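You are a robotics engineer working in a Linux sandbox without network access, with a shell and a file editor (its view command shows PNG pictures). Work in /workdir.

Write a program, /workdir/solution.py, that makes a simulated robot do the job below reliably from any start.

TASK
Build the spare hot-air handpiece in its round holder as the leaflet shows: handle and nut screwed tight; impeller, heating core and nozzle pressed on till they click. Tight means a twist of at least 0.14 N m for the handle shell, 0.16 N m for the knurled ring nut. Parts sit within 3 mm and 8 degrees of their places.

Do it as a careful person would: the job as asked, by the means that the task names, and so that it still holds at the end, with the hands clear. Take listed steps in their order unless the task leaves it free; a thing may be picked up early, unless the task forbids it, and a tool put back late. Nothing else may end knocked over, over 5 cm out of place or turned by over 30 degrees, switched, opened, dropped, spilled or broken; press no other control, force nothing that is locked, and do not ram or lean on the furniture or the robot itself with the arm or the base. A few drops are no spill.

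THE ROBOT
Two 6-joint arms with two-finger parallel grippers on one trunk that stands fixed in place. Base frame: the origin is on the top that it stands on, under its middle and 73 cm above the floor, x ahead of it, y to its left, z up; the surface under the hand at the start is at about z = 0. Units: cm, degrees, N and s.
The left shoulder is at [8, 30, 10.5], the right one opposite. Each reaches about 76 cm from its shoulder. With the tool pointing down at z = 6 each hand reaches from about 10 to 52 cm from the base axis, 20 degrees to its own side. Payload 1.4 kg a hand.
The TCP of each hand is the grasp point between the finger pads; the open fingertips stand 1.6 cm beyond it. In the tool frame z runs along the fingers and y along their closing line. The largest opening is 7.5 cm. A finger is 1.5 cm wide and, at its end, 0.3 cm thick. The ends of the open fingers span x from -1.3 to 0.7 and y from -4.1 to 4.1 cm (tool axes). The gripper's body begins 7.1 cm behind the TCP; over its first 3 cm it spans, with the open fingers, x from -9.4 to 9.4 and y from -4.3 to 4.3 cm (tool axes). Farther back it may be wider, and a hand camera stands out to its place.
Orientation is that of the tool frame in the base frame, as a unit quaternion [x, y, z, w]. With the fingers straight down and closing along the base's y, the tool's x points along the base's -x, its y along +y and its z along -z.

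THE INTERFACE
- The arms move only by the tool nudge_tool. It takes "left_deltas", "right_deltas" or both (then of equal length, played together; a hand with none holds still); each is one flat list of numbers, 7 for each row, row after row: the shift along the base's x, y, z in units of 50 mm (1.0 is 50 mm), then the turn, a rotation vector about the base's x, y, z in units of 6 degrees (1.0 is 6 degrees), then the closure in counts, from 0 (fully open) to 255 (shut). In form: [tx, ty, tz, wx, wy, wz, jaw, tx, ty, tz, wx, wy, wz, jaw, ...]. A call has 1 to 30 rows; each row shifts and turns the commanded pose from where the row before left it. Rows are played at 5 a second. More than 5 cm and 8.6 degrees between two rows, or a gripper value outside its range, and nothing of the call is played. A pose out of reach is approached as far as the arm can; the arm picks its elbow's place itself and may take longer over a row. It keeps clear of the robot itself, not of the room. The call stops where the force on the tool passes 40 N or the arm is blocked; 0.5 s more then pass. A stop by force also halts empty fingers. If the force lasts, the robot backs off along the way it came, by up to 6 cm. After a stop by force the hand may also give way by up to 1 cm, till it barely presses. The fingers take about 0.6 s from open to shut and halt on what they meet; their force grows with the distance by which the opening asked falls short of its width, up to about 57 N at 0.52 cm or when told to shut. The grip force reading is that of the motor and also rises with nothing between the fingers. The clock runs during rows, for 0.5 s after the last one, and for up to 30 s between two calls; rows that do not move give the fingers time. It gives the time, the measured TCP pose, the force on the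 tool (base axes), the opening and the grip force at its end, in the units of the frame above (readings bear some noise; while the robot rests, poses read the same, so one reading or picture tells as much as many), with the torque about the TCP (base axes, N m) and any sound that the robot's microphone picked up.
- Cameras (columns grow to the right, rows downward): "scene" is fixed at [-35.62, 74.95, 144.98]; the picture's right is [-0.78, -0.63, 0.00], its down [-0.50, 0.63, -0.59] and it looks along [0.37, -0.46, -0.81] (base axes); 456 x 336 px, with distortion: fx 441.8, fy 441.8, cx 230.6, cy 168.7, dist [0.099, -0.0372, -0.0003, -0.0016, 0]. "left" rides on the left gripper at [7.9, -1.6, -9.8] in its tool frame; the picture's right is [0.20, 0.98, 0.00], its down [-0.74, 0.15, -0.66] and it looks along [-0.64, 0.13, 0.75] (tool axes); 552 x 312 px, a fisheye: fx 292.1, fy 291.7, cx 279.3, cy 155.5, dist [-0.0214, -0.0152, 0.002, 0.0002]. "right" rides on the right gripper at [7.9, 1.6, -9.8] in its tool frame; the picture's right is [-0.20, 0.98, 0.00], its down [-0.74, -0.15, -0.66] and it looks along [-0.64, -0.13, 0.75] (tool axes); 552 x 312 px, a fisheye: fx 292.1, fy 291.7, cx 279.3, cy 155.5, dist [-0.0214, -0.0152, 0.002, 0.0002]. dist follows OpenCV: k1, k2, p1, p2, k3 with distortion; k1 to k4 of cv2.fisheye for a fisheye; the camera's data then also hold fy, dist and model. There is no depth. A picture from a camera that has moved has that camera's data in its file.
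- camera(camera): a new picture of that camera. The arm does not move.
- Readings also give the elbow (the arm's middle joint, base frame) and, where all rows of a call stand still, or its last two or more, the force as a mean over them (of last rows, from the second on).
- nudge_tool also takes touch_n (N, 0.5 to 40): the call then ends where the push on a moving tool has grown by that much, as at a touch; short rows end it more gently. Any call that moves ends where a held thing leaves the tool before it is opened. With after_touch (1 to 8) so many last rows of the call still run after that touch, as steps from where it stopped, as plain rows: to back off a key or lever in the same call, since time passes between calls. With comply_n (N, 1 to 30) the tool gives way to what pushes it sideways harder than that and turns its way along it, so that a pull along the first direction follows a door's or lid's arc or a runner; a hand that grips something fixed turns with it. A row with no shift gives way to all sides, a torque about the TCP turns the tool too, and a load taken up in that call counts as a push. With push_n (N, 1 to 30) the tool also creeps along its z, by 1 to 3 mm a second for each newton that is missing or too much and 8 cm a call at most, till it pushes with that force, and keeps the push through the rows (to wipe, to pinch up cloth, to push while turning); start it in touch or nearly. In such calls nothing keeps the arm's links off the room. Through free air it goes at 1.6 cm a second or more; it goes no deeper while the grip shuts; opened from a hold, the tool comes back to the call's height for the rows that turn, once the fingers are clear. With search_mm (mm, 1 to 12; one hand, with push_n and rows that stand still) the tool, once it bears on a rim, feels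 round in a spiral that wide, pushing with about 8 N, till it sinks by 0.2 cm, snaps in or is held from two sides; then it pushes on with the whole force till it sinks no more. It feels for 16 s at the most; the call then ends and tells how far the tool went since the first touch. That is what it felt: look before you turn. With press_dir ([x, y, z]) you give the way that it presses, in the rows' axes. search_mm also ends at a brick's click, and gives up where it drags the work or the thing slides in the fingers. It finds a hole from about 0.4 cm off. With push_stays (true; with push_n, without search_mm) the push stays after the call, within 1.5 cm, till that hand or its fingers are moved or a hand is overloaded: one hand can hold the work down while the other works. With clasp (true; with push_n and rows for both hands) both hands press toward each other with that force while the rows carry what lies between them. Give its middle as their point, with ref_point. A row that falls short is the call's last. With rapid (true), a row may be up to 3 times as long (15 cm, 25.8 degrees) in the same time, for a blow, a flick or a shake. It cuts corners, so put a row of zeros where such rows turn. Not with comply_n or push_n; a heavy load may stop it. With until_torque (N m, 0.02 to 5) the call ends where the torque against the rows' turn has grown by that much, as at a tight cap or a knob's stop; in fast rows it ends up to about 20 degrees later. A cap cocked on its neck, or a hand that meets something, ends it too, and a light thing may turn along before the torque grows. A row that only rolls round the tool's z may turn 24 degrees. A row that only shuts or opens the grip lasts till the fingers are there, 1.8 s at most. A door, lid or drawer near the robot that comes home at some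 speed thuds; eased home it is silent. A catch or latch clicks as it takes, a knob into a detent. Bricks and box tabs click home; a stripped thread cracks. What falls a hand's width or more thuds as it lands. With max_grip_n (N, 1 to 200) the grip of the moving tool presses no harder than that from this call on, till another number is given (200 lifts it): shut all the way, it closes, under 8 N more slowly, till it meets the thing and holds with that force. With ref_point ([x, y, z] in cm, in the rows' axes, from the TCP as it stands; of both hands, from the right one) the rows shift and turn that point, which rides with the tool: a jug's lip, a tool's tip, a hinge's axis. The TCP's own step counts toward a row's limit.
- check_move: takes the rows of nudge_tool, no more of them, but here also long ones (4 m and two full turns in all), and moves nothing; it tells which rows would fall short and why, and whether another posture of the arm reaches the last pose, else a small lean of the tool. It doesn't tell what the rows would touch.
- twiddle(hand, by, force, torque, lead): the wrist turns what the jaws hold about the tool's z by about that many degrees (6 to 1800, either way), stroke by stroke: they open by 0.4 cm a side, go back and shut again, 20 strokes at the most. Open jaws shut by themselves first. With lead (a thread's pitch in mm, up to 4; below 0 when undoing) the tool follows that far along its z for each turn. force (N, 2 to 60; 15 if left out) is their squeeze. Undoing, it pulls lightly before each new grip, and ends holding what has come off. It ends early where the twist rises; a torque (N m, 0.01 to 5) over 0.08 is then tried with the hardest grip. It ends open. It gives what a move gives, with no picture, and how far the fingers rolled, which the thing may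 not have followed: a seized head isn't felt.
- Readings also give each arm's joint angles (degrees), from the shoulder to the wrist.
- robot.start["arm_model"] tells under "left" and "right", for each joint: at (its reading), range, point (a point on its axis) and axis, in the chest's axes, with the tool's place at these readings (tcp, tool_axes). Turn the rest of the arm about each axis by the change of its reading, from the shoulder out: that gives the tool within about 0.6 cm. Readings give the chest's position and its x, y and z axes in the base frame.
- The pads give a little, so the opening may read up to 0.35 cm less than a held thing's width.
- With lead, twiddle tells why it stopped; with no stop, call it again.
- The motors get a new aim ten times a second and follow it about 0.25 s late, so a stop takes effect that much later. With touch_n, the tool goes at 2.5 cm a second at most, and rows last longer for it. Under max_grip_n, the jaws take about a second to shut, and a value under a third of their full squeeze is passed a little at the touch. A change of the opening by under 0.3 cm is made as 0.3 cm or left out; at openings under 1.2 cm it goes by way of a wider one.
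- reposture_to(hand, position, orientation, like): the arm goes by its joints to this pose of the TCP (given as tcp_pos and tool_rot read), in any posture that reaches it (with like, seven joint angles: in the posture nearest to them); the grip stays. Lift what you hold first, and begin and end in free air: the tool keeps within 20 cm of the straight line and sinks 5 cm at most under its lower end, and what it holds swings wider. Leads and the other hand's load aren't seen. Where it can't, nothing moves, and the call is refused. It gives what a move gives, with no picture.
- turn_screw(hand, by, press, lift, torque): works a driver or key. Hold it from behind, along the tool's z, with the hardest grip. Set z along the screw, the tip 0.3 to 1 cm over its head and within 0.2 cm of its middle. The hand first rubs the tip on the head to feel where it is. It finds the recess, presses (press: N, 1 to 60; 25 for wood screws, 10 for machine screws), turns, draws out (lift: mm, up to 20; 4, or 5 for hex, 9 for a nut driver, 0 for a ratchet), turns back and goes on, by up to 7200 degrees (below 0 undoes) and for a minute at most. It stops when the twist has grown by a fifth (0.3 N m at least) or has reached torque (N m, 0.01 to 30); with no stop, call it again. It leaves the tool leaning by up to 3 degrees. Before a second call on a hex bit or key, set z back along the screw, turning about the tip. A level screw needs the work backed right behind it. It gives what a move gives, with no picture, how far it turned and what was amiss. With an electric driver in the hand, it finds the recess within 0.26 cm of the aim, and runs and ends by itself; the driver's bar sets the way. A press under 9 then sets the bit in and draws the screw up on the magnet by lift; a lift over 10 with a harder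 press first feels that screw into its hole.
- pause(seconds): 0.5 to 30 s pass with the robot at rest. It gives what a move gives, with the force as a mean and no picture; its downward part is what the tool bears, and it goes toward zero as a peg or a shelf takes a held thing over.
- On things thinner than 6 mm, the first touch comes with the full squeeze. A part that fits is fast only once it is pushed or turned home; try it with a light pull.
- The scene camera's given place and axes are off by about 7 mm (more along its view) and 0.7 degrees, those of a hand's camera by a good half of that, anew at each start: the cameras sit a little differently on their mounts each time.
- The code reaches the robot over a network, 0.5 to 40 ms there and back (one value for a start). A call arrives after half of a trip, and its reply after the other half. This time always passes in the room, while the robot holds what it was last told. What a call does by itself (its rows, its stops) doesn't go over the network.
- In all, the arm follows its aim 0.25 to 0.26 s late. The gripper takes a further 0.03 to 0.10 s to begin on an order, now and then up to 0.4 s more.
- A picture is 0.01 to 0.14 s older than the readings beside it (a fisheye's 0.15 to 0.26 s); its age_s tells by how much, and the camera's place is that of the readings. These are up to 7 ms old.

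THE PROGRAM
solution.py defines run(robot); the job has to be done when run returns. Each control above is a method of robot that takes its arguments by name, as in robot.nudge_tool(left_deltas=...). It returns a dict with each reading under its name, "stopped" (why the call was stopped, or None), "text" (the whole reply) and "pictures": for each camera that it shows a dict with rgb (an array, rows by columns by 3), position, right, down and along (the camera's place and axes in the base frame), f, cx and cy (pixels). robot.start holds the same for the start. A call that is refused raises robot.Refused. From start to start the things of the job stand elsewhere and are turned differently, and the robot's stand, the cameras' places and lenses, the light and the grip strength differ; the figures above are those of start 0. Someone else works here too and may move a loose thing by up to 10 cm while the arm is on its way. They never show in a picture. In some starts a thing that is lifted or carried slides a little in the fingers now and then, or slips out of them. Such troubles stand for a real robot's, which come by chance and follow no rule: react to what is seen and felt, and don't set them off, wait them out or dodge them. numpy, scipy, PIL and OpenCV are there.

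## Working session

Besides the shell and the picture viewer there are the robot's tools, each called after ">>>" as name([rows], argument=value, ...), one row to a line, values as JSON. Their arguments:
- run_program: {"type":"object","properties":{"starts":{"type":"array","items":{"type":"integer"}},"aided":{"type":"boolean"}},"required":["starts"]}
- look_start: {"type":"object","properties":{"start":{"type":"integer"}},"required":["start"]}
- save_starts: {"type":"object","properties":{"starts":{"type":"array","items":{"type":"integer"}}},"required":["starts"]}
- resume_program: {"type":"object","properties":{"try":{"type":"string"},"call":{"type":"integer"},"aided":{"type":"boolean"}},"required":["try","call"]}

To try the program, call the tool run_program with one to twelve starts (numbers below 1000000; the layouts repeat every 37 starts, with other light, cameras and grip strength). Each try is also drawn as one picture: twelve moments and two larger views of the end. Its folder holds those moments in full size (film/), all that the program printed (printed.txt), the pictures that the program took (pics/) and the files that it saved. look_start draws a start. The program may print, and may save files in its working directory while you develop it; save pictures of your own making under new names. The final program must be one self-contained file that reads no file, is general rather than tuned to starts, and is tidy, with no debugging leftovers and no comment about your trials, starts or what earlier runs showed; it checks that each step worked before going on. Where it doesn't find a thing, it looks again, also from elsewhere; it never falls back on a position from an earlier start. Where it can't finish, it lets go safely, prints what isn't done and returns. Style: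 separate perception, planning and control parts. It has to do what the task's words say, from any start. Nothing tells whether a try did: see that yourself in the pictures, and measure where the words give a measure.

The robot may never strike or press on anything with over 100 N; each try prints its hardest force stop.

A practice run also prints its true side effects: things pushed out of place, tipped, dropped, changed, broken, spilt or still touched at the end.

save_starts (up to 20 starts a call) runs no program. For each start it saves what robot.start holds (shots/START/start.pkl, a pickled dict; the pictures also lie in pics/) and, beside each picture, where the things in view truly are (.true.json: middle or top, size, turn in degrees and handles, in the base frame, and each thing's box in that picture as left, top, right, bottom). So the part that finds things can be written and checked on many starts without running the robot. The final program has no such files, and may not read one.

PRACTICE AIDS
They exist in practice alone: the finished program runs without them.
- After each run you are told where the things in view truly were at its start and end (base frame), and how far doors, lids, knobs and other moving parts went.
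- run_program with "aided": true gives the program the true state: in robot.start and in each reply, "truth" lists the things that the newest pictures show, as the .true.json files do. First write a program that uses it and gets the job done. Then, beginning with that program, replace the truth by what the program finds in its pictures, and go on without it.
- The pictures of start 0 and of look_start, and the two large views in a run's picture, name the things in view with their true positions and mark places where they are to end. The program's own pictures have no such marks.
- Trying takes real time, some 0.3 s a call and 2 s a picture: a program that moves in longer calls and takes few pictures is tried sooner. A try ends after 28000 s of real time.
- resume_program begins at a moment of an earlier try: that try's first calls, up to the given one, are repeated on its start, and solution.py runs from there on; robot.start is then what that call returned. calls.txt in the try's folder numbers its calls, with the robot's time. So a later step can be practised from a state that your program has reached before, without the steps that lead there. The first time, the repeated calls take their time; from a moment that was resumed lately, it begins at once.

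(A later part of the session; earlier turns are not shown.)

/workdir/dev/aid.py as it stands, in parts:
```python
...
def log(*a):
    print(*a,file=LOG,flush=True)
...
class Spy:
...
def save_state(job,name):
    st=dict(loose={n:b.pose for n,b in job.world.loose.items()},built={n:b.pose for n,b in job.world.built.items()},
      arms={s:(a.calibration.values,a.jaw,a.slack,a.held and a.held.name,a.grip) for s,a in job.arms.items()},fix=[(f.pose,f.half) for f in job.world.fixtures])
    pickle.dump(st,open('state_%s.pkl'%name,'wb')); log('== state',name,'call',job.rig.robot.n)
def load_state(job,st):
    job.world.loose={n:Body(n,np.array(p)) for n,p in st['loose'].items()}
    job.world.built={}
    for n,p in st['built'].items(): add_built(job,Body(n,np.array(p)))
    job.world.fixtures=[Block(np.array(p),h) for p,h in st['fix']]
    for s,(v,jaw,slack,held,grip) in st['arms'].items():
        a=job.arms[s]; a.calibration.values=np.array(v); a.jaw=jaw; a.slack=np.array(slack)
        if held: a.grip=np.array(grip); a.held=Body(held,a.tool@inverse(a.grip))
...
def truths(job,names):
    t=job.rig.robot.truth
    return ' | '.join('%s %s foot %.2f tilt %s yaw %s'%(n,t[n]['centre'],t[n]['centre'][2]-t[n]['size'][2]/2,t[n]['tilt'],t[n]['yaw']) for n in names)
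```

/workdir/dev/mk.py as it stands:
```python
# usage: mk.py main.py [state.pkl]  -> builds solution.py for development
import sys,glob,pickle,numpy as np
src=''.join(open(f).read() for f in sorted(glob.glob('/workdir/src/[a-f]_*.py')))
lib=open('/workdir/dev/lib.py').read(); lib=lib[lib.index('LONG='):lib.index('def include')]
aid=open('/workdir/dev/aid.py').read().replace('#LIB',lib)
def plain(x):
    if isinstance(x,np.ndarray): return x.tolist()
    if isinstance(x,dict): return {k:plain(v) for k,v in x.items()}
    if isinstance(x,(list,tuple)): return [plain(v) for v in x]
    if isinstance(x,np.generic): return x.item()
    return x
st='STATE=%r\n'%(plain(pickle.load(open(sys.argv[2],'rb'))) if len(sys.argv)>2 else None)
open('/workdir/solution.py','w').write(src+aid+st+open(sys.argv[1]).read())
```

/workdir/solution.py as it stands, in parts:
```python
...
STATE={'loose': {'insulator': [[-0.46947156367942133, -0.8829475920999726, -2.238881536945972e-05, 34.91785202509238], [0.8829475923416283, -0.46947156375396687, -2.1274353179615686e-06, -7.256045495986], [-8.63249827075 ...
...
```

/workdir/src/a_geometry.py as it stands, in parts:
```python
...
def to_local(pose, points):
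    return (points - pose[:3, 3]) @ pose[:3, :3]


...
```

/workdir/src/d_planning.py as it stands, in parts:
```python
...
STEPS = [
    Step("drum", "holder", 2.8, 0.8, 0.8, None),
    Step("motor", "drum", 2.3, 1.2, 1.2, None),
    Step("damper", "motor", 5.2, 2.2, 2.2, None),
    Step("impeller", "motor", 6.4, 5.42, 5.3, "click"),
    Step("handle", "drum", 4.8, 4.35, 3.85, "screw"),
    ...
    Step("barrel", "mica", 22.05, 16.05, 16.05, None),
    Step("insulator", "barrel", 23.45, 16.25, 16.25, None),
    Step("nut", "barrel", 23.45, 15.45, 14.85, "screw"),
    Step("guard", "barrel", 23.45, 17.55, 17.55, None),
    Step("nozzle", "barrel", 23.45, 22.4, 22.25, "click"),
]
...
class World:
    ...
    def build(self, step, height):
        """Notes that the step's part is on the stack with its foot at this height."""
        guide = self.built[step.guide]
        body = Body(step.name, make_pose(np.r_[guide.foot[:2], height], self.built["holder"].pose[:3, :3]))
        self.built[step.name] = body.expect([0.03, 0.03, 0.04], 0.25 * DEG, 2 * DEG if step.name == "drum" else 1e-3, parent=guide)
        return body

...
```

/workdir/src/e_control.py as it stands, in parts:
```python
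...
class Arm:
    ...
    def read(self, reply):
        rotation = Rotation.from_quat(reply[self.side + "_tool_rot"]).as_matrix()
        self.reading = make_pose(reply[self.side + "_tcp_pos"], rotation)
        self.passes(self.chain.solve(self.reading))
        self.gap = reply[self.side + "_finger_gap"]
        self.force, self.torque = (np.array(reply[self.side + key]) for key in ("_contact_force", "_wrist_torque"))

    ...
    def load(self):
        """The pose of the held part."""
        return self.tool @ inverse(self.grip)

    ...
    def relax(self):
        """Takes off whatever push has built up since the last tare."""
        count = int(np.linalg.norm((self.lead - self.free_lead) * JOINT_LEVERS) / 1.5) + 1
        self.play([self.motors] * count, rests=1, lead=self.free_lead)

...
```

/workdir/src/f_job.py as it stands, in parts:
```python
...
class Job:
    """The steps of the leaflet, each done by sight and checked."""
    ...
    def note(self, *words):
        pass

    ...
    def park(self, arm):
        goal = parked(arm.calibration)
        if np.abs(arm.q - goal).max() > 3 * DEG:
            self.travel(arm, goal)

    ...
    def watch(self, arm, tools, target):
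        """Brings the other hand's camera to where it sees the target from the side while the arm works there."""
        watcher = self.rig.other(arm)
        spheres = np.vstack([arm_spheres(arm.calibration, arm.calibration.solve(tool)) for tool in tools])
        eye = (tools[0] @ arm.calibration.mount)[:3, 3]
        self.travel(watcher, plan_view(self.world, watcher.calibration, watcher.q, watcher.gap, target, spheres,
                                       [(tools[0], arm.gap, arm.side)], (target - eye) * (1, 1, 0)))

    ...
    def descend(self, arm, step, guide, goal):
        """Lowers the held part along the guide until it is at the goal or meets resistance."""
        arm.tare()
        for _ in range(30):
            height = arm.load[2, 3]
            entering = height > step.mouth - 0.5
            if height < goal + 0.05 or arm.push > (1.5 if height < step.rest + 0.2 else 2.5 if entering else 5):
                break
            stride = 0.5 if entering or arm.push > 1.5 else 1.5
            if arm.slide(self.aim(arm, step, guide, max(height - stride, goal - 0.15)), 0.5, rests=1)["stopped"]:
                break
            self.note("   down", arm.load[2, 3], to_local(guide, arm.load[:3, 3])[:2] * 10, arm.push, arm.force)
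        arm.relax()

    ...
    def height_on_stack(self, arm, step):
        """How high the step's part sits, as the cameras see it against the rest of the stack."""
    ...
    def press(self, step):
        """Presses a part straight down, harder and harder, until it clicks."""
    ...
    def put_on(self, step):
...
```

```bash
cd /workdir; cut -c1-210 runs/020_start1/log.txt
```

```text
0 t=971 w=67 PLAN insulator 7.98 left 0.00 [0.54 0.31 1.86] [-0.43 -0.25 -0.87]
4 t=980 w=72 take insulator z 0.01 tilt 0.4/0 err [ 0.1 -0.8  0.1] moved [-0.07 -0.3   0.01 -0.19 -0.4   0.  ] play [-0.65 -0.36 -0.17 -0.14  0.08  0.17] sup 0.68
12 t=990 w=75 gripped 3.10 3.24 [ 0.27 -0.07 -0.48 -0.2   0.02 -0.1 ]
17 t=997 w=81 measure insulator z 24.95 tilt 2.6/1 err [0.1 0.7 0.5] | barrel z 16.05 tilt 0.1/0 err [0.1 0.2 0.5] | rel [-2.01  3.64 88.97] sup [0.45 0.75 0.7  0.72] ang 2.6 play [-0.27 -0.28 -0.44 -0.02 -0.04
23 t=1000 w=84 measure insulator z 23.77 tilt 0.6/2 err [-0.4  0.4  0.7] | barrel z 16.06 tilt 0.2/0 err [-0.3  0.1  0.6] | rel [-0.98 -0.28 77.16] sup [0.49 0.79 0.68 0.7 ] ang 0.8 play [-0.2   0.02 -0.55  0.0
32 t=1008 w=88    down 23.50 [ 0.6  -0.14] 1.10 [ 0.7 -1.2  0.4]
33 t=1009 w=89    down 23.41 [-0.49  0.91] 2.20 [ 0.4 -0.6  3.4]
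34 t=1010 w=90    down 23.38 [-0.82  0.8 ] 3.47 [0.  0.  3.4]
39 t=1012 w=92 measure insulator z 23.94 tilt 0.3/2 err [0.4 0.2 1.4] | barrel z 16.07 tilt 0.1/0 err [-0.3  0.3  0.7] | rel [ 0.3   0.13 78.74] sup [0.54 0.76 0.69 0.73] ang 0.4 play [-0.   -0.22 -0.59 -0.18 -
44 t=1016 w=95    down 23.25 [-0.56  0.44] 0.35 [-0.1  0.3  1.2]
45 t=1017 w=96    down 22.87 [ 0.26 -0.32] 0.67 [ 0.1 -1.1  1. ]
46 t=1019 w=98    down 21.27 [-0.27 -0.16] 0.42 [ 0.5 -1.  -0.1]
47 t=1020 w=99    down 19.74 [-0.45 -0.58] 0.29 [-0.4 -0.3 -0.7]
48 t=1022 w=100    down 18.35 [-0.71 -0.07] 0.56 [ 1.4 -0.4  1.1]
49 t=1024 w=102    down 16.72 [-0.58  0.03] 0.26 [ 0.9 -1.5  1.1]
50 t=1025 w=104    down 16.41 [-1.25  1.08] 1.80 [0.7 0.1 3. ]
55 t=1028 w=107 measure insulator z 16.36 tilt 0.4/0 err [-0.3  0.5  0.6] | barrel z 16.06 tilt 0.1/0 err [-0.3  0.8  0.6] | rel [0.01 0.25 2.95] sup [0.68 0.71 0.72 0.67] ang 0.3 play [ 0.07 -0.24  0.17  0.03 
55 t=1028 w=107 HEIGHT 16.36 16.25
TRUTH insulator [33.1, 3.9, 16.7] foot 16.30 tilt 0 yaw -165.0
== state insulator call 55
55 t=1028 w=109 PLAN nut 0.43 left 0.00 [-0.78  0.21  2.23] [ 0.62 -0.17 -0.77]
59 t=1037 w=112 take nut z 0.04 tilt 0.3/0 err [-0.4  0.1 -0.1] moved [-0.02 -0.13 -0.02  0.09  0.27 -0.  ] play [ 0.    0.01  0.15 -0.05 -0.11  0.  ] sup 0.58
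72 t=1049 w=117 gripped 4.32 4.28 [ 0.96  0.51 -1.33 -0.16  0.03  0.08]
77 t=1057 w=123 measure nut z 25.43 tilt 0.7/1 err [-0.3  0.7 -0.2] | barrel z 16.04 tilt 0.1/0 err [-0.6  1.2  0.4] | rel [ 1.66 -0.46 93.91] sup [0.49 0.78 0.63 0.74] ang 0.8 play [-0.88  0.48 -0.48  0.05  0.
88 t=1064 w=128 measure nut z 23.73 tilt 0.4/0 err [-0.4  0.2 -0.2] | barrel z 16.01 tilt 0.1/0 err [-0.1  0.8  0.1] | rel [-0.51  0.58 77.24] sup [0.52 0.89 0.58 0.72] ang 0.3 play [-0.24  0.23 -0.14  0.06  0.
97 t=1071 w=132    down 23.11 [-1.04 -0.76] -0.05 [ 1.  -0.5  1.9]
98 t=1072 w=132    down 22.62 [-0.76 -0.32] -0.04 [ 0.9 -0.2  0.3]
99 t=1074 w=133    down 21.04 [ 0.38 -0.55] -0.18 [0.5 0.2 0. ]
100 t=1075 w=134    down 19.62 [-0.36  0.45] -0.01 [ 0.5 -0.8 -0.6]
101 t=1077 w=135    down 18.24 [-0.2   0.27] 0.21 [ 0.7 -0.3 -0.2]
102 t=1078 w=137    down 16.53 [0.31 0.93] -0.18 [ 0.6 -0.4  0.4]
103 t=1079 w=139    down 15.45 [ 1.04 -0.58] 0.61 [ 0.2 -0.2  2.7]
104 t=1080 w=141    down 15.41 [-0.42  1.31] 1.36 [-0.3  0.4  4.9]
105 t=1081 w=142    down 15.37 [0.02 1.16] 2.05 [ 0.2 -0.2  4.6]
110 t=1085 w=145 measure nut z 15.44 tilt 0.7/0 err [-0.1 -0.  -0.1] | barrel z 15.95 tilt 0.1/0 err [-0.1 -0.  -0.5] | rel [ 0.1   0.1  -5.15] sup [0.6  0.68 0.47 0.64] ang 0.6 play [ 0.05  0.13  0.31  0.13 -0
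110 t=1085 w=145 HEIGHT 15.44 15.45
110 t=1085 w=146 STROKES 3.66 left 9 [ 0.74  0.2  -0.64]
114 t=1092 w=150 take nut z 15.46 tilt 0.6/0 err [0.3 0.4 0.1] moved [0. 0. 0. 0. 0. 0.] play [-0.53  0.18 -0.63  0.05 -0.03  0.06] sup 0.40
123 t=1106 w=159    stroke 0 [ 0.13 -0.1   0.02] [0.2 0.4 0.2] 4.32 17.12
131 t=1121 w=172    stroke 1 [ 0.09 -0.15  0.04] [-1.5 -0.5 -0.8] 4.32 16.95
140 t=1137 w=184    stroke 2 [ 0.04 -0.15  0.1 ] [-1.4 -0.2 -0.8] 4.32 16.87
147 t=1151 w=194    stroke 3 [ 0.07 -0.15  0.06] [-2.8  0.   0.1] 4.32 16.93
153 t=1165 w=204    stroke 4 [-0.01 -0.14  0.05] [-0.9  0.   0.1] 4.32 16.83
160 t=1179 w=216    stroke 5 [ 0.12 -0.13  0.03] [-0.7  0.1  0. ] 4.32 16.84
166 t=1192 w=227    stroke 6 [ 0.04 -0.16  0.07] [-0.9  0.9 -0.6] 4.30 16.98
174 t=1207 w=240    stroke 7 [ 0.18 -0.15  0.07] [1.4 0.1 2.3] 4.32 16.82
181 t=1222 w=251    stroke 8 [ 0.09 -0.11  0.26] [-1.7 -1.3  0.3] 4.30 16.83
187 t=1235 w=264    stroke 9 [ 0.   -0.08  0.6 ] [-0.8 -1.1 -0.1] 4.29 16.93
193 t=1247 w=274    stroke 10 [0.06 0.02 0.68] [ 0.9 -1.7 -0.3] 4.29 17.00
199 t=1254 w=279 measure nut z 14.65 tilt 1.5/0 err [ 0.6  0.5 -3. ] | barrel z 15.87 tilt 0.2/0 err [ 0.   0.4 -1.3] | rel [ -0.39  -0.06 -12.26] sup [0.34 0.82 0.38 0.67] ang 1.3 play [ 0.76 -1.52  0.3  -0.08
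199 t=1254 w=279 HEIGHT 14.65 14.85
TRUTH nut [33.0, 3.9, 16.3] foot 14.95 tilt 0 yaw 57.0
== state nut call 199
199 t=1254 w=283 PLAN guard 1.22 left 0.00 [0.   0.8  2.58] [-0.   -0.64 -0.77]
203 t=1264 w=287 take guard z 0.01 tilt 0.2/0 err [-0.  -0.9  0.1] moved [ 0.43 -0.27 -0.    0.13  0.1  -0.  ] play [ 0.23  0.39 -0.25  0.03 -0.07  0.04] sup 0.68
218 t=1279 w=291 gripped 3.25 3.36 [-1.56  0.33 -0.4   0.19  0.03 -0.04]
223 t=1286 w=297 measure guard z 24.30 tilt 0.4/1 err [-0.3  0.5  0. ] | barrel z 16.00 tilt 0.3/0 err [ 0.3  0.5 -0. ] | rel [ 5.94 -2.17 83.02] sup [0.58 0.75 0.75 0.74] ang 0.2 play [-0.55  0.43 -0.42  0.04 
238 t=1300 w=306 measure guard z 24.04 tilt 0.4/1 err [ 0.7 -0.8  0.4] | barrel z 15.99 tilt 0.4/0 err [ 0.7  0.3 -0.1] | rel [ 0.35  0.88 80.52] sup [0.59 0.72 0.78 0.72] ang 0.0 play [-0.4   0.18 -0.33  0.04 
247 t=1308 w=311    down 22.98 [-0.57 -0.08] 0.01 [-1.7 -0.2 -2. ]
248 t=1309 w=313    down 22.52 [-0.8   0.31] 0.08 [1.  0.2 0.2]
249 t=1310 w=315    down 20.96 [ 0.28 -0.13] -0.01 [ 0.8 -1.9  1.6]
250 t=1312 w=317    down 19.51 [ 0.01 -0.24] 0.08 [ 0.7 -1.2  0.6]
251 t=1314 w=319    down 18.12 [-0.03  0.14] 0.30 [ 1.4 -0.6  1.7]
252 t=1315 w=321    down 17.71 [-1.21  1.77] 1.41 [0.1 0.6 4.5]
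253 t=1316 w=322    down 17.65 [-0.52  1.37] 2.42 [-0.6 -0.2  4.2]
258 t=1321 w=327 measure guard z 17.69 tilt 0.3/0 err [-0.3  0.4 -0.1] | barrel z 16.01 tilt 0.1/0 err [-0.6  0.8  0.1] | rel [-0.3   0.24 16.87] sup [0.64 0.63 0.7  0.57] ang 0.4 play [-0.01  0.09 -0.07  0.07 
258 t=1321 w=327 HEIGHT 17.69 17.55
TRUTH guard [33.1, 3.9, 19.3] foot 17.70 tilt 0 yaw 135.0
== state guard call 258
258 t=1321 w=327 PLAN nozzle 1.12 right 0.00 [-0.49  0.    0.25] [0.98 0.   0.17]
262 t=1329 w=330 take nozzle z 1.89 tilt 114.8/115 err [-0.2  0.1  0.1] moved [ 0.46  0.09 -0.   -0.19  0.15 -0.25] play [-0.04 -0.04  0.16 -0.01 -0.13  0.09] sup 0.59
269 t=1337 w=333 gripped 2.97 3.12 [-0.23  0.12 -1.21  0.05 -0.   -0.08]
274 t=1349 w=344 measure nozzle z 24.77 tilt 0.8/1 err [-0.9 -0.2 -0.8] | barrel z 16.05 tilt 0.3/0 err [-0.9  0.5  0.5] | rel [-1.96  2.92 87.22] sup [0.46 0.7  0.45 0.54] ang 1.0 play [-0.13 -0.42 -0.11  0.15
286 t=1356 w=355 measure nozzle z 23.87 tilt 0.5/0 err [ 0.6  0.1 -0.8] | barrel z 16.02 tilt 0.5/0 err [-0.3  0.9  0.2] | rel [-0.51  1.08 78.54] sup [0.46 0.78 0.51 0.69] ang 0.5 play [ 0.48 -0.27 -0.12  0.08
295 t=1364 w=363    down 23.51 [-1.25  1.74] 0.29 [ 0.3 -0.2 -1.5]
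296 t=1365 w=364    down 23.14 [-0.84  0.88] 0.41 [ 0.4  0.2 -1.6]
297 t=1366 w=366    down 23.08 [-0.39  0.42] 0.81 [ 0.4 -0.8  0.7]
298 t=1367 w=367    down 23.09 [-0.18  0.3 ] 1.22 [ 0.7 -0.6  1.6]
299 t=1368 w=368    down 23.00 [0.19 0.33] 1.64 [0.  0.6 2. ]
300 t=1369 w=370    down 22.96 [0.29 0.43] 2.06 [ 1.  -0.7  0.6]
301 t=1370 w=371    down 22.92 [0.25 0.16] 2.48 [-0.5 -1.5  2.3]
302 t=1370 w=372    down 22.86 [-0.15 -0.46] 2.87 [ 0.3 -1.8  2.8]
303 t=1371 w=373    down 22.83 [-0.12 -0.43] 3.30 [0.7 0.2 4. ]
304 t=1372 w=375    down 22.80 [ 0.35 -0.43] 3.71 [ 0.7 -1.1  4.9]
305 t=1373 w=376    down 22.80 [ 0.42 -0.36] 4.14 [-0.4  0.5  4.2]
306 t=1374 w=377    down 22.72 [ 0.05 -0.37] 4.56 [-0.6 -1.2  4.4]
307 t=1375 w=379    down 22.68 [-0.27 -0.81] 4.97 [-0.3 -1.1  5.5]
308 t=1376 w=380    down 22.64 [-0.31 -0.4 ] 5.40 [-0.2  0.3  4.8]
314 t=1380 w=386 measure nozzle z 23.34 tilt 1.0/1 err [ 0.   0.3 -1.1] | barrel z 16.05 tilt 0.7/0 err [-0.   1.3  0.5] | rel [ 0.08 -0.07 72.96] sup [0.64 0.75 0.54 0.68] ang 1.6 play [ 0.47 -0.67 -0.17  0.01
321 t=1386 w=392    down 23.16 [0.83 0.52] 0.31 [0.2 0.2 2.2]
322 t=1387 w=393    down 23.09 [-0.2   0.26] 0.69 [ 0.3 -0.6  1.2]
323 t=1388 w=394    down 23.05 [-0.03  0.24] 1.10 [-0.8  0.   1.2]
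324 t=1388 w=395    down 23.02 [0.56 0.15] 1.53 [ 0.3 -0.1  1.6]
325 t=1389 w=397    down 22.97 [ 0.39 -0.34] 1.93 [-0.6 -0.2  2.2]
326 t=1390 w=398    down 22.93 [ 0.08 -0.73] 2.35 [ 0.  -0.8  1.7]
327 t=1391 w=399    down 22.94 [-0.07 -0.65] 2.77 [-0.4  0.4  2.7]
328 t=1392 w=400    down 22.89 [ 0.75 -0.61] 3.17 [-0.1 -0.7  3.8]
329 t=1393 w=402    down 22.81 [ 0.42 -0.45] 3.59 [-0.4 -0.5  3.2]
330 t=1394 w=403    down 22.78 [-0.26  0.  ] 4.01 [-0.6 -0.4  3.8]
331 t=1395 w=404    down 22.75 [-0.86  0.19] 4.43 [-0.1  0.   4.8]
332 t=1396 w=405    down 22.70 [-0.58  0.36] 4.84 [ 0.5 -0.3  5.6]
333 t=1397 w=406    down 22.66 [ 0.15 -0.1 ] 5.26 [-0.2 -0.8  5.8]
339 t=1401 w=411 measure nozzle z 23.57 tilt 2.9/3 err [ 1.   0.  -0.8] | barrel z 16.06 tilt 0.8/0 err [1.  1.  0.6] | rel [ 0.34 -0.84 75.1 ] sup [0.49 0.73 0.56 0.68] ang 2.3 play [ 0.62 -0.97 -0.3   0.01 -0
346 t=1406 w=417    down 23.16 [0.24 0.74] 0.30 [-0.7 -0.1  0.6]
347 t=1408 w=419    down 23.16 [-0.35 -0.38] 0.74 [-0.7  0.4  1.2]
348 t=1408 w=420    down 23.08 [-0.15 -0.79] 1.12 [-0.8  0.   1.5]
349 t=1410 w=421    down 23.04 [-0.79 -0.04] 1.54 [0.5 1.3 1.7]
350 t=1411 w=423    down 23.00 [-0.23  0.4 ] 1.94 [-0.1  0.1  1.6]
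351 t=1412 w=424    down 22.96 [-0.24  0.41] 2.36 [-0.5  0.8  1.7]
352 t=1412 w=425    down 22.91 [0.35 0.02] 2.77 [-0.1 -0.7  3.2]
353 t=1414 w=426    down 22.89 [ 0.3  -0.35] 3.20 [ 0.3 -0.9  2.8]
354 t=1414 w=427    down 22.81 [ 0.08 -0.49] 3.58 [-0.7  0.4  2.9]
355 t=1415 w=428    down 22.82 [ 0.28 -0.6 ] 4.00 [-0.7  0.   3.9]
356 t=1416 w=429    down 22.75 [ 0.39 -0.35] 4.43 [-2.  -0.4  3.1]
357 t=1417 w=431    down 22.74 [ 0.13 -0.22] 4.86 [-0.2  0.1  4.8]
358 t=1418 w=432    down 22.72 [-0.42 -0.29] 5.26 [-1.5 -0.2  4.8]
364 t=1422 w=438 measure nozzle z 23.42 tilt 0.6/1 err [ 0.5 -0.1 -1.3] | barrel z 16.10 tilt 0.9/0 err [0.5 0.1 1. ] | rel [-0.3   0.05 73.27] sup [0.64 0.81 0.51 0.73] ang 0.7 play [ 0.13 -0.25 -0.61  0.09 -0
373 t=1429 w=447    down 23.10 [ 0.25 -0.34] 0.44 [ 0.3 -0.2  0.1]
374 t=1430 w=448    down 23.01 [ 1.58 -0.06] 0.81 [0.  0.2 0.3]
375 t=1431 w=449    down 22.96 [ 0.82 -1.18] 1.22 [-0.8 -0.6  0.1]
376 t=1432 w=451    down 22.93 [ 0.42 -0.91] 1.65 [-0.8 -0.4  0.8]
377 t=1433 w=452    down 22.89 [-0.4  -0.32] 2.06 [-0.9  0.   0.7]
378 t=1434 w=453    down 22.90 [-0.01 -0.45] 2.48 [-1.1 -0.6  3. ]
379 t=1435 w=455    down 22.80 [0.15 0.19] 2.87 [-0.8  0.7  4.8]
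380 t=1436 w=456    down 22.76 [0.23 0.27] 3.29 [-0.2 -0.8  4.4]
381 t=1437 w=457    down 22.79 [0.13 0.07] 3.72 [-1.2  0.1  2.7]
382 t=1438 w=459    down 22.70 [-0.4   0.02] 4.13 [-0.7  0.   5.2]
383 t=1439 w=460    down 22.64 [-0.44 -0.13] 4.52 [-1.5  1.   4.9]
384 t=1440 w=461    down 22.62 [-0.76  0.51] 4.94 [-1.3  1.1  5.5]
385 t=1441 w=462    down 22.59 [-0.11  0.48] 5.37 [-0.1 -0.2  4.8]
393 t=1446 w=470 measure nozzle z 23.61 tilt 1.2/1 err [ 0.9  0.4 -0.4] | barrel z 16.09 tilt 0.7/0 err [0.3 0.4 0.9] | rel [-0.13 -1.34 75.21] sup [0.55 0.74 0.56 0.71] ang 1.5 play [ 0.25 -0.67 -0.01  0.12 -0
395 t=1448 w=473    down 23.10 [0.37 0.42] 0.33 [-0.1  1.   0.1]
396 t=1449 w=475    down 23.01 [0.31 0.44] 0.72 [-0.4  0.6  0.4]
397 t=1450 w=477    down 22.97 [0.5  0.26] 1.14 [-0.1  0.7  2. ]
398 t=1451 w=478    down 22.97 [-0.25 -0.38] 1.55 [-1.  -0.4 -0.7]
399 t=1452 w=480    down 22.92 [-0.13 -0.54] 1.96 [0.1 0.2 3. ]
400 t=1453 w=481    down 22.88 [ 0.18 -0.68] 2.36 [-1.1 -0.5  2.2]
401 t=1454 w=483    down 22.80 [-0.36 -0.55] 2.77 [-0.9 -0.1  3.5]
402 t=1455 w=484    down 22.77 [ 0.25 -0.67] 3.19 [-0.5  0.4  3.6]
403 t=1456 w=485    down 22.79 [-0.01 -0.31] 3.61 [0.5 0.8 2.9]
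404 t=1456 w=487    down 22.74 [ 0.04 -0.32] 4.02 [0.5 0.7 4.5]
405 t=1457 w=488    down 22.69 [0.31 0.25] 4.42 [-1.   1.7  3.1]
406 t=1458 w=490    down 22.61 [0.48 0.34] 4.83 [-0.6  0.6  4.8]
407 t=1459 w=491    down 22.63 [0.5  0.18] 5.25 [0.4 0.7 5.3]
414 t=1463 w=499 measure nozzle z 23.43 tilt 1.4/3 err [ 0.4  0.9 -1.2] | barrel z 16.07 tilt 0.6/0 err [1.  1.1 0.7] | rel [-0.78  0.42 73.59] sup [0.56 0.78 0.53 0.73] ang 1.2 play [ 0.07 -0.55 -0.25  0.08 -0
423 t=1471 w=507    down 23.30 [0.38 0.37] 0.46 [-0.6  0.3  0. ]
424 t=1472 w=508    down 23.08 [-0.34 -0.42] 0.71 [ 0.3 -0.9  0.7]
425 t=1472 w=509    down 23.05 [-0.64 -0.35] 1.12 [-0.6 -0.6  0.2]
426 t=1474 w=511    down 23.04 [-0.69 -0.28] 1.56 [0.9 0.4 0.6]
427 t=1475 w=513    down 22.95 [0.06 0.24] 1.93 [0.4 0.3 1.5]
428 t=1476 w=514    down 22.95 [0.26 0.12] 2.34 [0.5 0.2 2.2]
429 t=1477 w=515    down 22.93 [ 0.5  -0.37] 2.76 [-0.3 -0.7  2.2]
430 t=1478 w=516    down 22.90 [ 0.28 -0.14] 3.18 [ 0.2 -0.4  3.3]
431 t=1478 w=518    down 22.83 [0.14 0.2 ] 3.60 [0.  0.1 3.6]
432 t=1479 w=519    down 22.82 [-0.04  0.06] 4.00 [-1.3 -0.3  3.6]
433 t=1480 w=520    down 22.73 [-0.29 -0.27] 4.40 [-0.6 -0.7  4. ]
434 t=1481 w=521    down 22.69 [-0.28 -0.38] 4.82 [-0.7  0.4  4.3]
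435 t=1482 w=523    down 22.69 [ 0.01 -0.58] 5.23 [-0.1 -0.2  5.3]
444 t=1488 w=531 measure nozzle z 23.59 tilt 1.8/1 err [ 0.2 -0.  -0.6] | barrel z 16.07 tilt 0.8/0 err [0.3 0.6 0.7] | rel [ 0.06  0.83 75.28] sup [0.48 0.71 0.57 0.71] ang 1.3 play [ 0.32 -0.82 -0.2   0.09 -0
446 t=1490 w=533    down 23.13 [0.38 0.71] 0.21 [ 0.  -0.1  0.9]
447 t=1491 w=535    down 23.05 [0.32 0.24] 0.59 [1.2 0.  1.8]
448 t=1492 w=536    down 23.02 [0.59 0.02] 1.01 [-0.2  0.   0.2]
449 t=1493 w=537    down 23.02 [0.27 0.2 ] 1.42 [ 0.1 -1.1  1.9]
450 t=1494 w=538    down 22.99 [ 0.38 -0.09] 1.84 [ 0.  -0.3  1.8]
451 t=1495 w=539    down 22.92 [ 0.45 -0.18] 2.25 [-0.2 -0.2  2.3]
452 t=1496 w=540    down 22.89 [ 0.45 -0.29] 2.68 [ 1.  -1.5  1. ]
453 t=1497 w=541    down 22.88 [-0.06 -0.09] 3.08 [0.3 0.3 2.9]
454 t=1498 w=543    down 22.81 [-0.01 -0.35] 3.51 [-0.6 -1.1  3.2]
455 t=1499 w=544    down 22.76 [-0.29 -0.01] 3.91 [-0.5  1.2  4.8]
456 t=1500 w=545    down 22.70 [-0.21  0.42] 4.31 [-0.8  0.1  4.8]
457 t=1501 w=546    down 22.67 [-0.8   0.06] 4.73 [-0.6 -0.7  6.1]
458 t=1502 w=548    down 22.67 [-0.4  -0.43] 5.15 [-0.1  0.3  4.4]
467 t=1507 w=556 measure nozzle z 23.55 tilt 2.8/1 err [ 1.   0.3 -1. ] | barrel z 16.05 tilt 0.6/0 err [1.2 0.4 0.5] | rel [ 0.19 -0.65 75.02] sup [0.53 0.78 0.51 0.57] ang 3.2 play [ 0.11 -0.64  0.31  0.15 -0
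476 t=1515 w=564    down 23.29 [0.38 0.87] 0.39 [ 0.6  0.4 -0.1]
477 t=1516 w=565    down 23.25 [ 0.06 -0.07] 0.80 [ 0.1 -0.7  0.8]
478 t=1517 w=566    down 23.26 [ 0.05 -0.21] 1.23 [-0.2  0.   0.6]
479 t=1518 w=567    down 23.26 [ 0.06 -0.89] 1.66 [ 0.8 -0.4  1.1]
480 t=1519 w=569    down 23.23 [-0.14 -0.74] 2.08 [ 0.6 -0.2  1.4]
481 t=1520 w=570    down 22.94 [ 0.33 -0.01] 2.30 [-0.4  0.8  2.7]
482 t=1521 w=572    down 22.87 [ 0.59 -0.98] 2.69 [0.3 0.2 3.2]
483 t=1522 w=573    down 22.82 [ 0.98 -0.69] 3.09 [0.  0.5 3.7]
484 t=1523 w=575    down 22.77 [ 0.62 -0.54] 3.49 [-1.3  1.   3.3]
485 t=1524 w=576    down 22.73 [ 0.22 -0.71] 3.89 [-0.9 -0.2  4.2]
486 t=1525 w=578    down 22.70 [-0.53 -0.42] 4.31 [0.  0.3 4.2]
487 t=1526 w=579    down 22.69 [ 0.15 -0.4 ] 4.72 [0.3 0.7 5.3]
488 t=1527 w=581    down 22.64 [ 0.73 -0.64] 5.15 [-0.4  0.3  4.1]
494 t=1530 w=587 measure nozzle z 23.50 tilt 2.2/3 err [ 1.1  0.2 -0.5] | barrel z 16.09 tilt 0.7/0 err [0.1 0.4 0.9] | rel [-1.01  0.62 74.1 ] sup [0.53 0.77 0.5  0.77] ang 1.8 play [ 0.02 -0.49 -0.39  0.05 -0
498 t=1534 w=591    down 23.20 [1.02 0.32] 0.31 [ 0.9 -1.1  0.8]
499 t=1535 w=592    down 23.21 [0.27 0.13] 0.76 [-1.  -0.6  1.9]
500 t=1536 w=593    down 23.21 [0.09 0.23] 1.17 [ 0.2 -0.6  2.2]
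501 t=1537 w=594    down 23.18 [ 0.12 -0.22] 1.58 [-0.6 -0.4  2.1]
502 t=1538 w=595    down 23.17 [ 0.21 -0.29] 2.01 [ 0.  -0.8  2.1]
503 t=1539 w=596    down 23.14 [ 0.14 -0.97] 2.44 [-0.9 -0.3  2.1]
504 t=1540 w=597    down 23.08 [ 0.26 -1.  ] 2.86 [-0.1 -0.4  3.5]
511 t=1544 w=602 measure nozzle z 23.57 tilt 1.6/2 err [ 0.9 -0.  -0.8] | barrel z 16.07 tilt 0.7/0 err [0.3 0.4 0.7] | rel [-1.81  0.75 75.06] sup [0.5  0.72 0.57 0.65] ang 1.2 play [ 0.05 -0.71  0.22  0.14 -0
520 t=1552 w=610    down 23.21 [-0.03  1.02] 0.18 [ 0.7 -0.6 -0.7]
521 t=1553 w=611    down 23.24 [-1.78 -0.23] 0.65 [ 0.4  0.  -0.5]
522 t=1554 w=613    down 23.07 [-0.08  0.21] 0.94 [0.3 0.4 0.7]
523 t=1555 w=614    down 23.03 [-0.26  0.71] 1.33 [ 1.2 -0.3  1.2]
524 t=1556 w=615    down 22.95 [-0.71  0.45] 1.74 [-0.7 -0.7  1.5]
525 t=1557 w=616    down 22.92 [-0.52  0.41] 2.16 [0.  0.6 1.4]
526 t=1558 w=618    down 22.91 [-0.32  0.23] 2.55 [ 0.5 -1.2  2. ]
527 t=1559 w=619    down 22.85 [ 0.22 -0.15] 2.97 [ 0.5 -0.6  3.5]
528 t=1560 w=620    down 22.80 [ 0.66 -0.01] 3.39 [ 1.2 -0.3  4. ]
529 t=1561 w=621    down 22.76 [0.42 0.37] 3.80 [0.6 0.2 4.6]
530 t=1562 w=622    down 22.73 [-0.23 -0.5 ] 4.22 [ 0.5 -1.4  3.8]
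531 t=1563 w=624    down 22.68 [-0.24 -0.5 ] 4.62 [-0.4 -1.4  6.2]
532 t=1564 w=625    down 22.68 [ 0.35 -0.37] 5.03 [ 0.9 -0.6  4.9]
542 t=1570 w=634 measure nozzle z 23.62 tilt 0.9/1 err [ 0.5 -0.2 -0.3] | barrel z 16.04 tilt 0.7/0 err [0.2 0.7 0.4] | rel [ 1.4  -1.07 75.79] sup [0.47 0.81 0.56 0.61] ang 0.6 play [ 0.14 -0.83  0.18  0.14 -0
551 t=1577 w=642    down 23.12 [-0.16 -1.53] 0.31 [-0.1 -0.3  1.1]
552 t=1578 w=643    down 23.10 [ 0.16 -0.19] 0.73 [-0.1  0.5  0.7]
553 t=1579 w=644    down 23.06 [0.42 0.04] 1.15 [ 0.4 -0.6  1.1]
554 t=1580 w=645    down 23.03 [ 0.26 -0.07] 1.53 [-0.3  0.8  0.9]
555 t=1581 w=647    down 22.98 [0.14 0.12] 1.94 [ 0.2 -0.4  2.3]
556 t=1582 w=648    down 22.97 [ 0.25 -0.32] 2.36 [0.1 0.3 2.7]
557 t=1583 w=649    down 22.88 [-0.34 -0.68] 2.77 [-0.1 -0.2  3.8]
558 t=1584 w=650    down 22.83 [-0.21 -0.41] 3.17 [-0.4  1.2  4.1]
559 t=1585 w=651    down 22.83 [-0.05 -0.11] 3.58 [0.5 1.1 3.6]
560 t=1586 w=653    down 22.76 [0.18 0.12] 4.01 [0.1 1.2 3.2]
561 t=1587 w=654    down 22.75 [ 0.28 -0.12] 4.40 [-0.9  0.9  3.7]
562 t=1588 w=655    down 22.73 [-0.09  0.29] 4.84 [-0.7  1.6  4.8]
563 t=1589 w=656    down 22.66 [0.45 0.32] 5.26 [-0.2 -0.3  5. ]
573 t=1595 w=665 measure nozzle z 23.46 tilt 1.7/1 err [ 0.6  0.9 -0.9] | barrel z 16.06 tilt 0.6/0 err [-0.   0.2  0.5] | rel [-0.53 -0.11 74.04] sup [0.52 0.73 0.49 0.72] ang 2.1 play [ 0.12 -0.54 -0.09  0.08
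582 t=1602 w=672    down 23.09 [ 1.24 -0.72] 0.30 [ 0.4 -0.1  1.1]
583 t=1604 w=674    down 23.05 [ 0.24 -0.93] 0.70 [-0.3  0.3  0.8]
584 t=1605 w=675    down 23.01 [-0.06 -0.44] 1.11 [-0.7 -0.1  1.9]
585 t=1606 w=676    down 22.98 [-0.37 -0.34] 1.53 [-0.1 -0.2  1.6]
586 t=1606 w=678    down 22.93 [-0.52  0.21] 1.92 [-0.4  0.1  2.8]
587 t=1607 w=679    down 22.86 [0.04 0.28] 2.31 [-0.6 -1.1  2.8]
588 t=1608 w=680    down 22.84 [0.16 0.29] 2.73 [-0.5 -0.5  2.9]
589 t=1609 w=681    down 22.87 [0.17 0.32] 3.15 [ 0.3 -0.1  3. ]
590 t=1610 w=682    down 22.81 [0.31 0.06] 3.55 [ 0.4 -0.7  3.9]
591 t=1611 w=683    down 22.73 [0.2 0.1] 3.96 [-0.2 -0.2  5. ]
592 t=1612 w=684    down 22.68 [ 0.1  -0.21] 4.36 [-0.3 -0.5  4.3]
593 t=1613 w=685    down 22.64 [-0.07 -0.66] 4.77 [-0.4 -0.1  3.6]
594 t=1614 w=687    down 22.64 [-0.61 -1.62] 5.17 [-0.4 -0.9  6.1]
601 t=1618 w=693 measure nozzle z 23.45 tilt 1.3/3 err [ 0.2 -0.  -1. ] | barrel z 16.05 tilt 0.9/0 err [0.4 0.8 0.5] | rel [-0.99  0.2  74.05] sup [0.56 0.78 0.57 0.75] ang 0.9 play [ 0.35 -0.75  0.07  0.1  -0
608 t=1624 w=700    down 23.19 [-0.37 -0.11] 0.38 [-0.9 -0.9  2.1]
609 t=1625 w=701    down 23.25 [-0.37  0.04] 0.83 [0.2 0.5 2.4]
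610 t=1626 w=702    down 23.21 [0.07 0.48] 1.28 [ 0.7 -0.3  1.3]
611 t=1627 w=703    down 23.17 [0.35 0.37] 1.69 [0.2 0.8 3.6]
612 t=1628 w=704    down 23.19 [ 0.12 -0.06] 2.11 [-0.1 -0.4  1.5]
613 t=1628 w=705    down 23.15 [ 0.2  -0.01] 2.54 [-0.4  0.3  1.7]
618 t=1631 w=709 measure nozzle z 23.63 tilt 3.2/3 err [ 0.6  0.  -0.2] | barrel z 16.06 tilt 0.8/0 err [0.4 0.6 0.5] | rel [ 2.13  0.3  75.73] sup [0.49 0.8  0.49 0.61] ang 2.5 play [ 0.38 -0.73 -0.24  0.09 -0
621 t=1634 w=713    down 23.22 [-0.3  -0.55] 0.15 [0.1 0.  0.9]
622 t=1635 w=714    down 23.23 [0.13 0.6 ] 0.60 [0.1 0.1 1.1]
623 t=1636 w=715    down 23.21 [ 0.08 -0.11] 1.03 [-0.1 -0.5  0.2]
624 t=1637 w=716    down 23.23 [ 0.3  -0.13] 1.46 [-0.7  0.5  1.5]
625 t=1638 w=717    down 23.21 [ 0.36 -0.5 ] 1.89 [-0.8  0.5  1. ]
626 t=1639 w=718    down 23.21 [ 0.16 -0.61] 2.33 [-0.9  0.1  0.5]
627 t=1640 w=719    down 23.16 [-0.21 -0.12] 2.73 [-0.4  0.4  2.7]
633 t=1643 w=724 measure nozzle z 23.66 tilt 0.3/1 err [ 0.9  0.4 -0.9] | barrel z 16.05 tilt 0.8/0 err [0.6 0.3 0.5] | rel [-1.59  0.9  76.08] sup [0.52 0.72 0.51 0.67] ang 0.6 play [-0.18 -0.3  -0.47  0.06 -0
638 t=1648 w=728    down 23.29 [-0.22 -0.66] 0.28 [-0.2 -1.5  1.1]
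639 t=1649 w=730    down 23.28 [-0.38 -0.87] 0.71 [-0.4 -0.5  0.6]
640 t=1650 w=731    down 23.27 [ 0.21 -0.53] 1.15 [0.9 0.3 0.9]
641 t=1651 w=732    down 23.27 [ 0.29 -0.36] 1.56 [0.  0.8 1.5]
642 t=1652 w=733    down 23.24 [ 0.27 -0.46] 1.97 [-0.1 -0.7  2.8]
643 t=1653 w=734    down 23.22 [ 0.43 -0.15] 2.40 [ 0.2 -0.1  2.4]
644 t=1654 w=735    down 23.20 [ 0.22 -0.61] 2.83 [0.6 0.2 1.1]
649 t=1656 w=740 measure nozzle z 23.68 tilt 2.0/2 err [ 0.9  0.6 -0.7] | barrel z 16.05 tilt 0.7/0 err [0.1 0.7 0.5] | rel [ 0.3  -0.61 76.32] sup [0.51 0.77 0.51 0.64] ang 1.3 play [ 0.43 -0.95 -0.48  0.06 -0
658 t=1663 w=747    down 23.33 [0.43 0.52] 0.46 [0.5 0.  1.2]
659 t=1664 w=749    down 23.27 [-0.35 -0.36] 0.86 [-0.8  0.2  1.7]
660 t=1665 w=750    down 23.28 [-0.03  0.03] 1.31 [-0.1  0.1  1. ]
661 t=1666 w=751    down 23.25 [0.28 0.14] 1.73 [0.1 0.  2. ]
662 t=1667 w=752    down 23.27 [ 0.4  -0.04] 2.16 [-0.4 -0.7  1.5]
663 t=1668 w=754    down 23.25 [ 0.03 -0.24] 2.59 [ 0.3 -1.2  2.7]
```

```bash
cd /workdir; python3 - <<'E'
s=open('src/d_planning.py').read()
s=s.replace('"barrel", 23.45, 16.25, 16.25','"barrel", 23.45, 16.3, 16.3').replace('15.45, 14.85','15.45, 14.97').replace('17.55, 17.55','17.68, 17.68').replace('22.4, 22.25','22.95, 22.8')
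open('src/d_planning.py','w').write(s)
s=open('src/f_job.py').read()
s=s.replace('''            self.note("   down", arm.load[2, 3], to_local(guide, arm.load[:3, 3])[:2] * 10, arm.push, arm.force)
        arm.relax()''','''        self.note("   down", arm.load[2, 3], to_local(guide, arm.load[:3, 3])[:2] * 10, arm.push, arm.force)
        arm.relax()''')
open('src/f_job.py','w').write(s)
E
cat > dev/m2.py <<'E'

PECKS=PECKS[:3]
def run(robot):
    job=Job(Spy(robot)); load_state(job,STATE)
    step=STEPS[13]
    arm=job.put_on(step); job.height_on_stack(arm,step); log('TRUTH',truths(job,[step.name])); save_state(job,'nozzle_on')
    job.world.build(step,step.rest)
    try: arm=job.press(step)
    except Setback as e: log(e)
    job.watch(arm,[arm.tool],job.world.built[step.name].foot); job.height_on_stack(arm,step); log('TRUTH',truths(job,[step.name]))
    for a in job.arms.values(): job.park(a)
E
python3 dev/mk.py dev/m2.py runs/020_start1/state_guard.pkl
```

```text
(no output)
```

>>> resume_program(try="020_start1", call=1059, aided=true)

```text
start 1: the program ran to its end; ended at 1397 s after 66 calls; force stops 0; side effects: none; picture: runs/021_start1/film.png
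truly, at the start (base frame, cm): blower drum middle [22.8, -4.5, 2.0], turned -167.0 degrees; blower motor middle [20.3, 18.9, 2.6], turned 133.0 degrees; yellow damper ring middle [35.9, 35.8, 1.4], turned -161.0 degrees; blue grip sleeve middle [39.1, 26.5, 2.5], turned 19.0 degrees; red trim ring middle [46.1, 10.6, 0.6], turned -169.0 degrees; mica sleeve middle [28.7, 11.5, 2.5], turned 84.0 degrees; steel barrel middle [34.4, -15.0, 3.7], turned -25.0 degrees; orange insulating ring middle [34.9, -7.2, 0.4], turned -152.0 degrees; perforated heat guard middle [12.8, -12.2, 1.6], turned 102.0 degrees; white impeller middle [40.9, -7.0, 0.7], turned -80.0 degrees; handle shell middle [20.6, 8.2, 2.3], turned -29.0 degrees; ceramic heating core middle [40.9, 13.0, 0.9], turned 89.0 degrees; knurled ring nut middle [42.1, -16.1, 1.4], turned 54.0 degrees; brass nozzle middle [20.9, -18.0, 1.1], turned 23.0 degrees; scrap tray middle [26.5, -36.5, 0.9], turned -90.0 degrees; leaflet middle [49.4, -47.0, 13.3], turned -90.0 degrees
truly, at the end (base frame, cm): blower drum middle [32.0, 4.0, 2.8], turned -92.0 degrees; blue grip sleeve middle [33.1, 4.0, 10.9], turned -15.0 degrees; red trim ring middle [33.1, 4.0, 14.0], turned 178.0 degrees; steel barrel middle [33.1, 4.0, 19.7], turned -27.0 degrees; perforated heat guard middle [33.1, 4.0, 19.3], turned 135.0 degrees; handle shell middle [33.1, 4.0, 10.4], turned 46.0 degrees; knurled ring nut middle [33.1, 4.0, 16.3], turned 57.0 degrees; brass nozzle middle [31.9, 4.0, 24.6], turned -141.0 degrees; scrap tray middle [26.5, -36.5, 0.9], turned -90.0 degrees; new blue charging board middle [23.0, -47.5, 1.8], turned -90.0 degrees; white rest block middle [23.0, -47.5, 0.7], turned -90.0 degrees; orange back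 cover middle [19.5, -57.5, 3.4], turned -90.0 degrees; leaflet middle [49.4, -47.0, 13.3], turned -90.0 degrees
```

```bash
cd /workdir; cut -c1-170 runs/021_start1/log.txt | head -40
```

```text
0 t=1317 w=219 PLAN nozzle 1.09 right 0.00 [-1.23  0.    0.25] [0.98 0.   0.17]
4 t=1325 w=222 take nozzle z 1.89 tilt 114.6/115 err [-0.7 -0.2  0.2] moved [-0.03 -0.24 -0.01 -0.21 -0.02 -0.43] play [ 0.06  0.05  0.35  0.02 -0.09  0.08] sup 0.56
11 t=1333 w=225 gripped 2.97 3.12 [ 0.15  0.13 -0.88 -0.13  0.07 -0.15]
16 t=1343 w=236 measure nozzle z 24.69 tilt 1.5/2 err [ 0.4 -0.1  0.4] | barrel z 16.07 tilt 0.1/0 err [-0.   0.2  0.7] | rel [-2.32  0.69 86.18] sup [0.5  0.93 0.49 0.58
21 t=1346 w=241 measure nozzle z 24.04 tilt 1.0/1 err [ 0.9  1.  -0.1] | barrel z 16.05 tilt 0.2/0 err [0.2 0.7 0.5] | rel [-0.32 -0.04 79.83] sup [0.53 0.71 0.47 0.63] a
28 t=1352 w=250    down 22.90 [ 0.07 -0.43] 1.51 [-0.3  0.3  1.3]
33 t=1356 w=254 measure nozzle z 22.49 tilt 0.6/34 err [10.8  0.3 -3.6] | barrel z 16.09 tilt 0.4/0 err [-0.1  0.6  0.9] | rel [ 0.18 -0.05 64.  ] sup [0.14 0.61 0.22 0.7
TRUTH nozzle [31.9, 3.9, 24.7] foot 22.85 tilt 34 yaw -142.0
== state nozzle_on call 33
33 t=1356 w=255 PRESS 10.86 left [ 0.35 -0.35 -0.87]
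37 t=1364 w=258 take nozzle z 22.90 tilt 0.5/34 err [10.3  1.1  0.5] moved [0. 0. 0. 0. 0. 0.] play [-0.17  0.03  0.05 -0.04  0.1  -0.01] sup 0.20
50 t=1375 w=265    press [-0.51  0.02 -0.64  0.09  0.19 -0.2 ] 2.83 [ 0.  -0.1  3.4]
51 t=1377 w=267    press [-0.88  0.27 -1.22  0.13  0.29 -0.16] 5.67 [ 0.3 -0.1  5.9]
52 t=1378 w=269    press [-0.84  0.81 -1.81  0.25  0.15 -0.05] 8.50 [ 0.9 -0.7  9.1]
53 t=1379 w=271    press [-1.71  0.76 -2.85  0.35  0.47 -0.31] 11.24 [-1.2 -0.6  9.6]
54 t=1381 w=273    press [-2.29  1.51 -3.69  0.52  0.64 -0.17] 14.04 [-1.1 -0.3 14.8]
55 t=1382 w=274    press [-2.98  2.02 -4.43  0.39  0.57 -0.19] 16.78 [-1.1 -0.4 16.6]
56 t=1383 w=276    press [-3.49  2.14 -6.89  0.46  0.81 -0.11] 19.13 [-1.1 -0.5 18.6]
57 t=1385 w=278    press [ -2.53   1.44 -10.89   0.84   1.17  -0.  ] 21.11 [-1.5 -1.2 22.4]
58 t=1386 w=280    press [ -2.77   1.09 -12.01   0.53   0.81  -0.03] 23.57 [-0.5 -0.8 25.1]
59 t=1387 w=282    press [ -3.42   1.43 -13.19   0.27   0.62  -0.15] 26.11 [-1.5 -0.6 26.1]
the nozzle did not click
65 t=1394 w=289 measure nozzle z 23.20 tilt 0.5/35 err [11.4  0.8  4.5] | barrel z 16.09 tilt 0.1/0 err [-0.5  0.5  0.9] | rel [ 0.09 -0.52 71.11] sup [ 0.2  0.7 -1.  -1.
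TRUTH nozzle [31.9, 4.0, 24.6] foot 22.75 tilt 35 yaw -141.0
```

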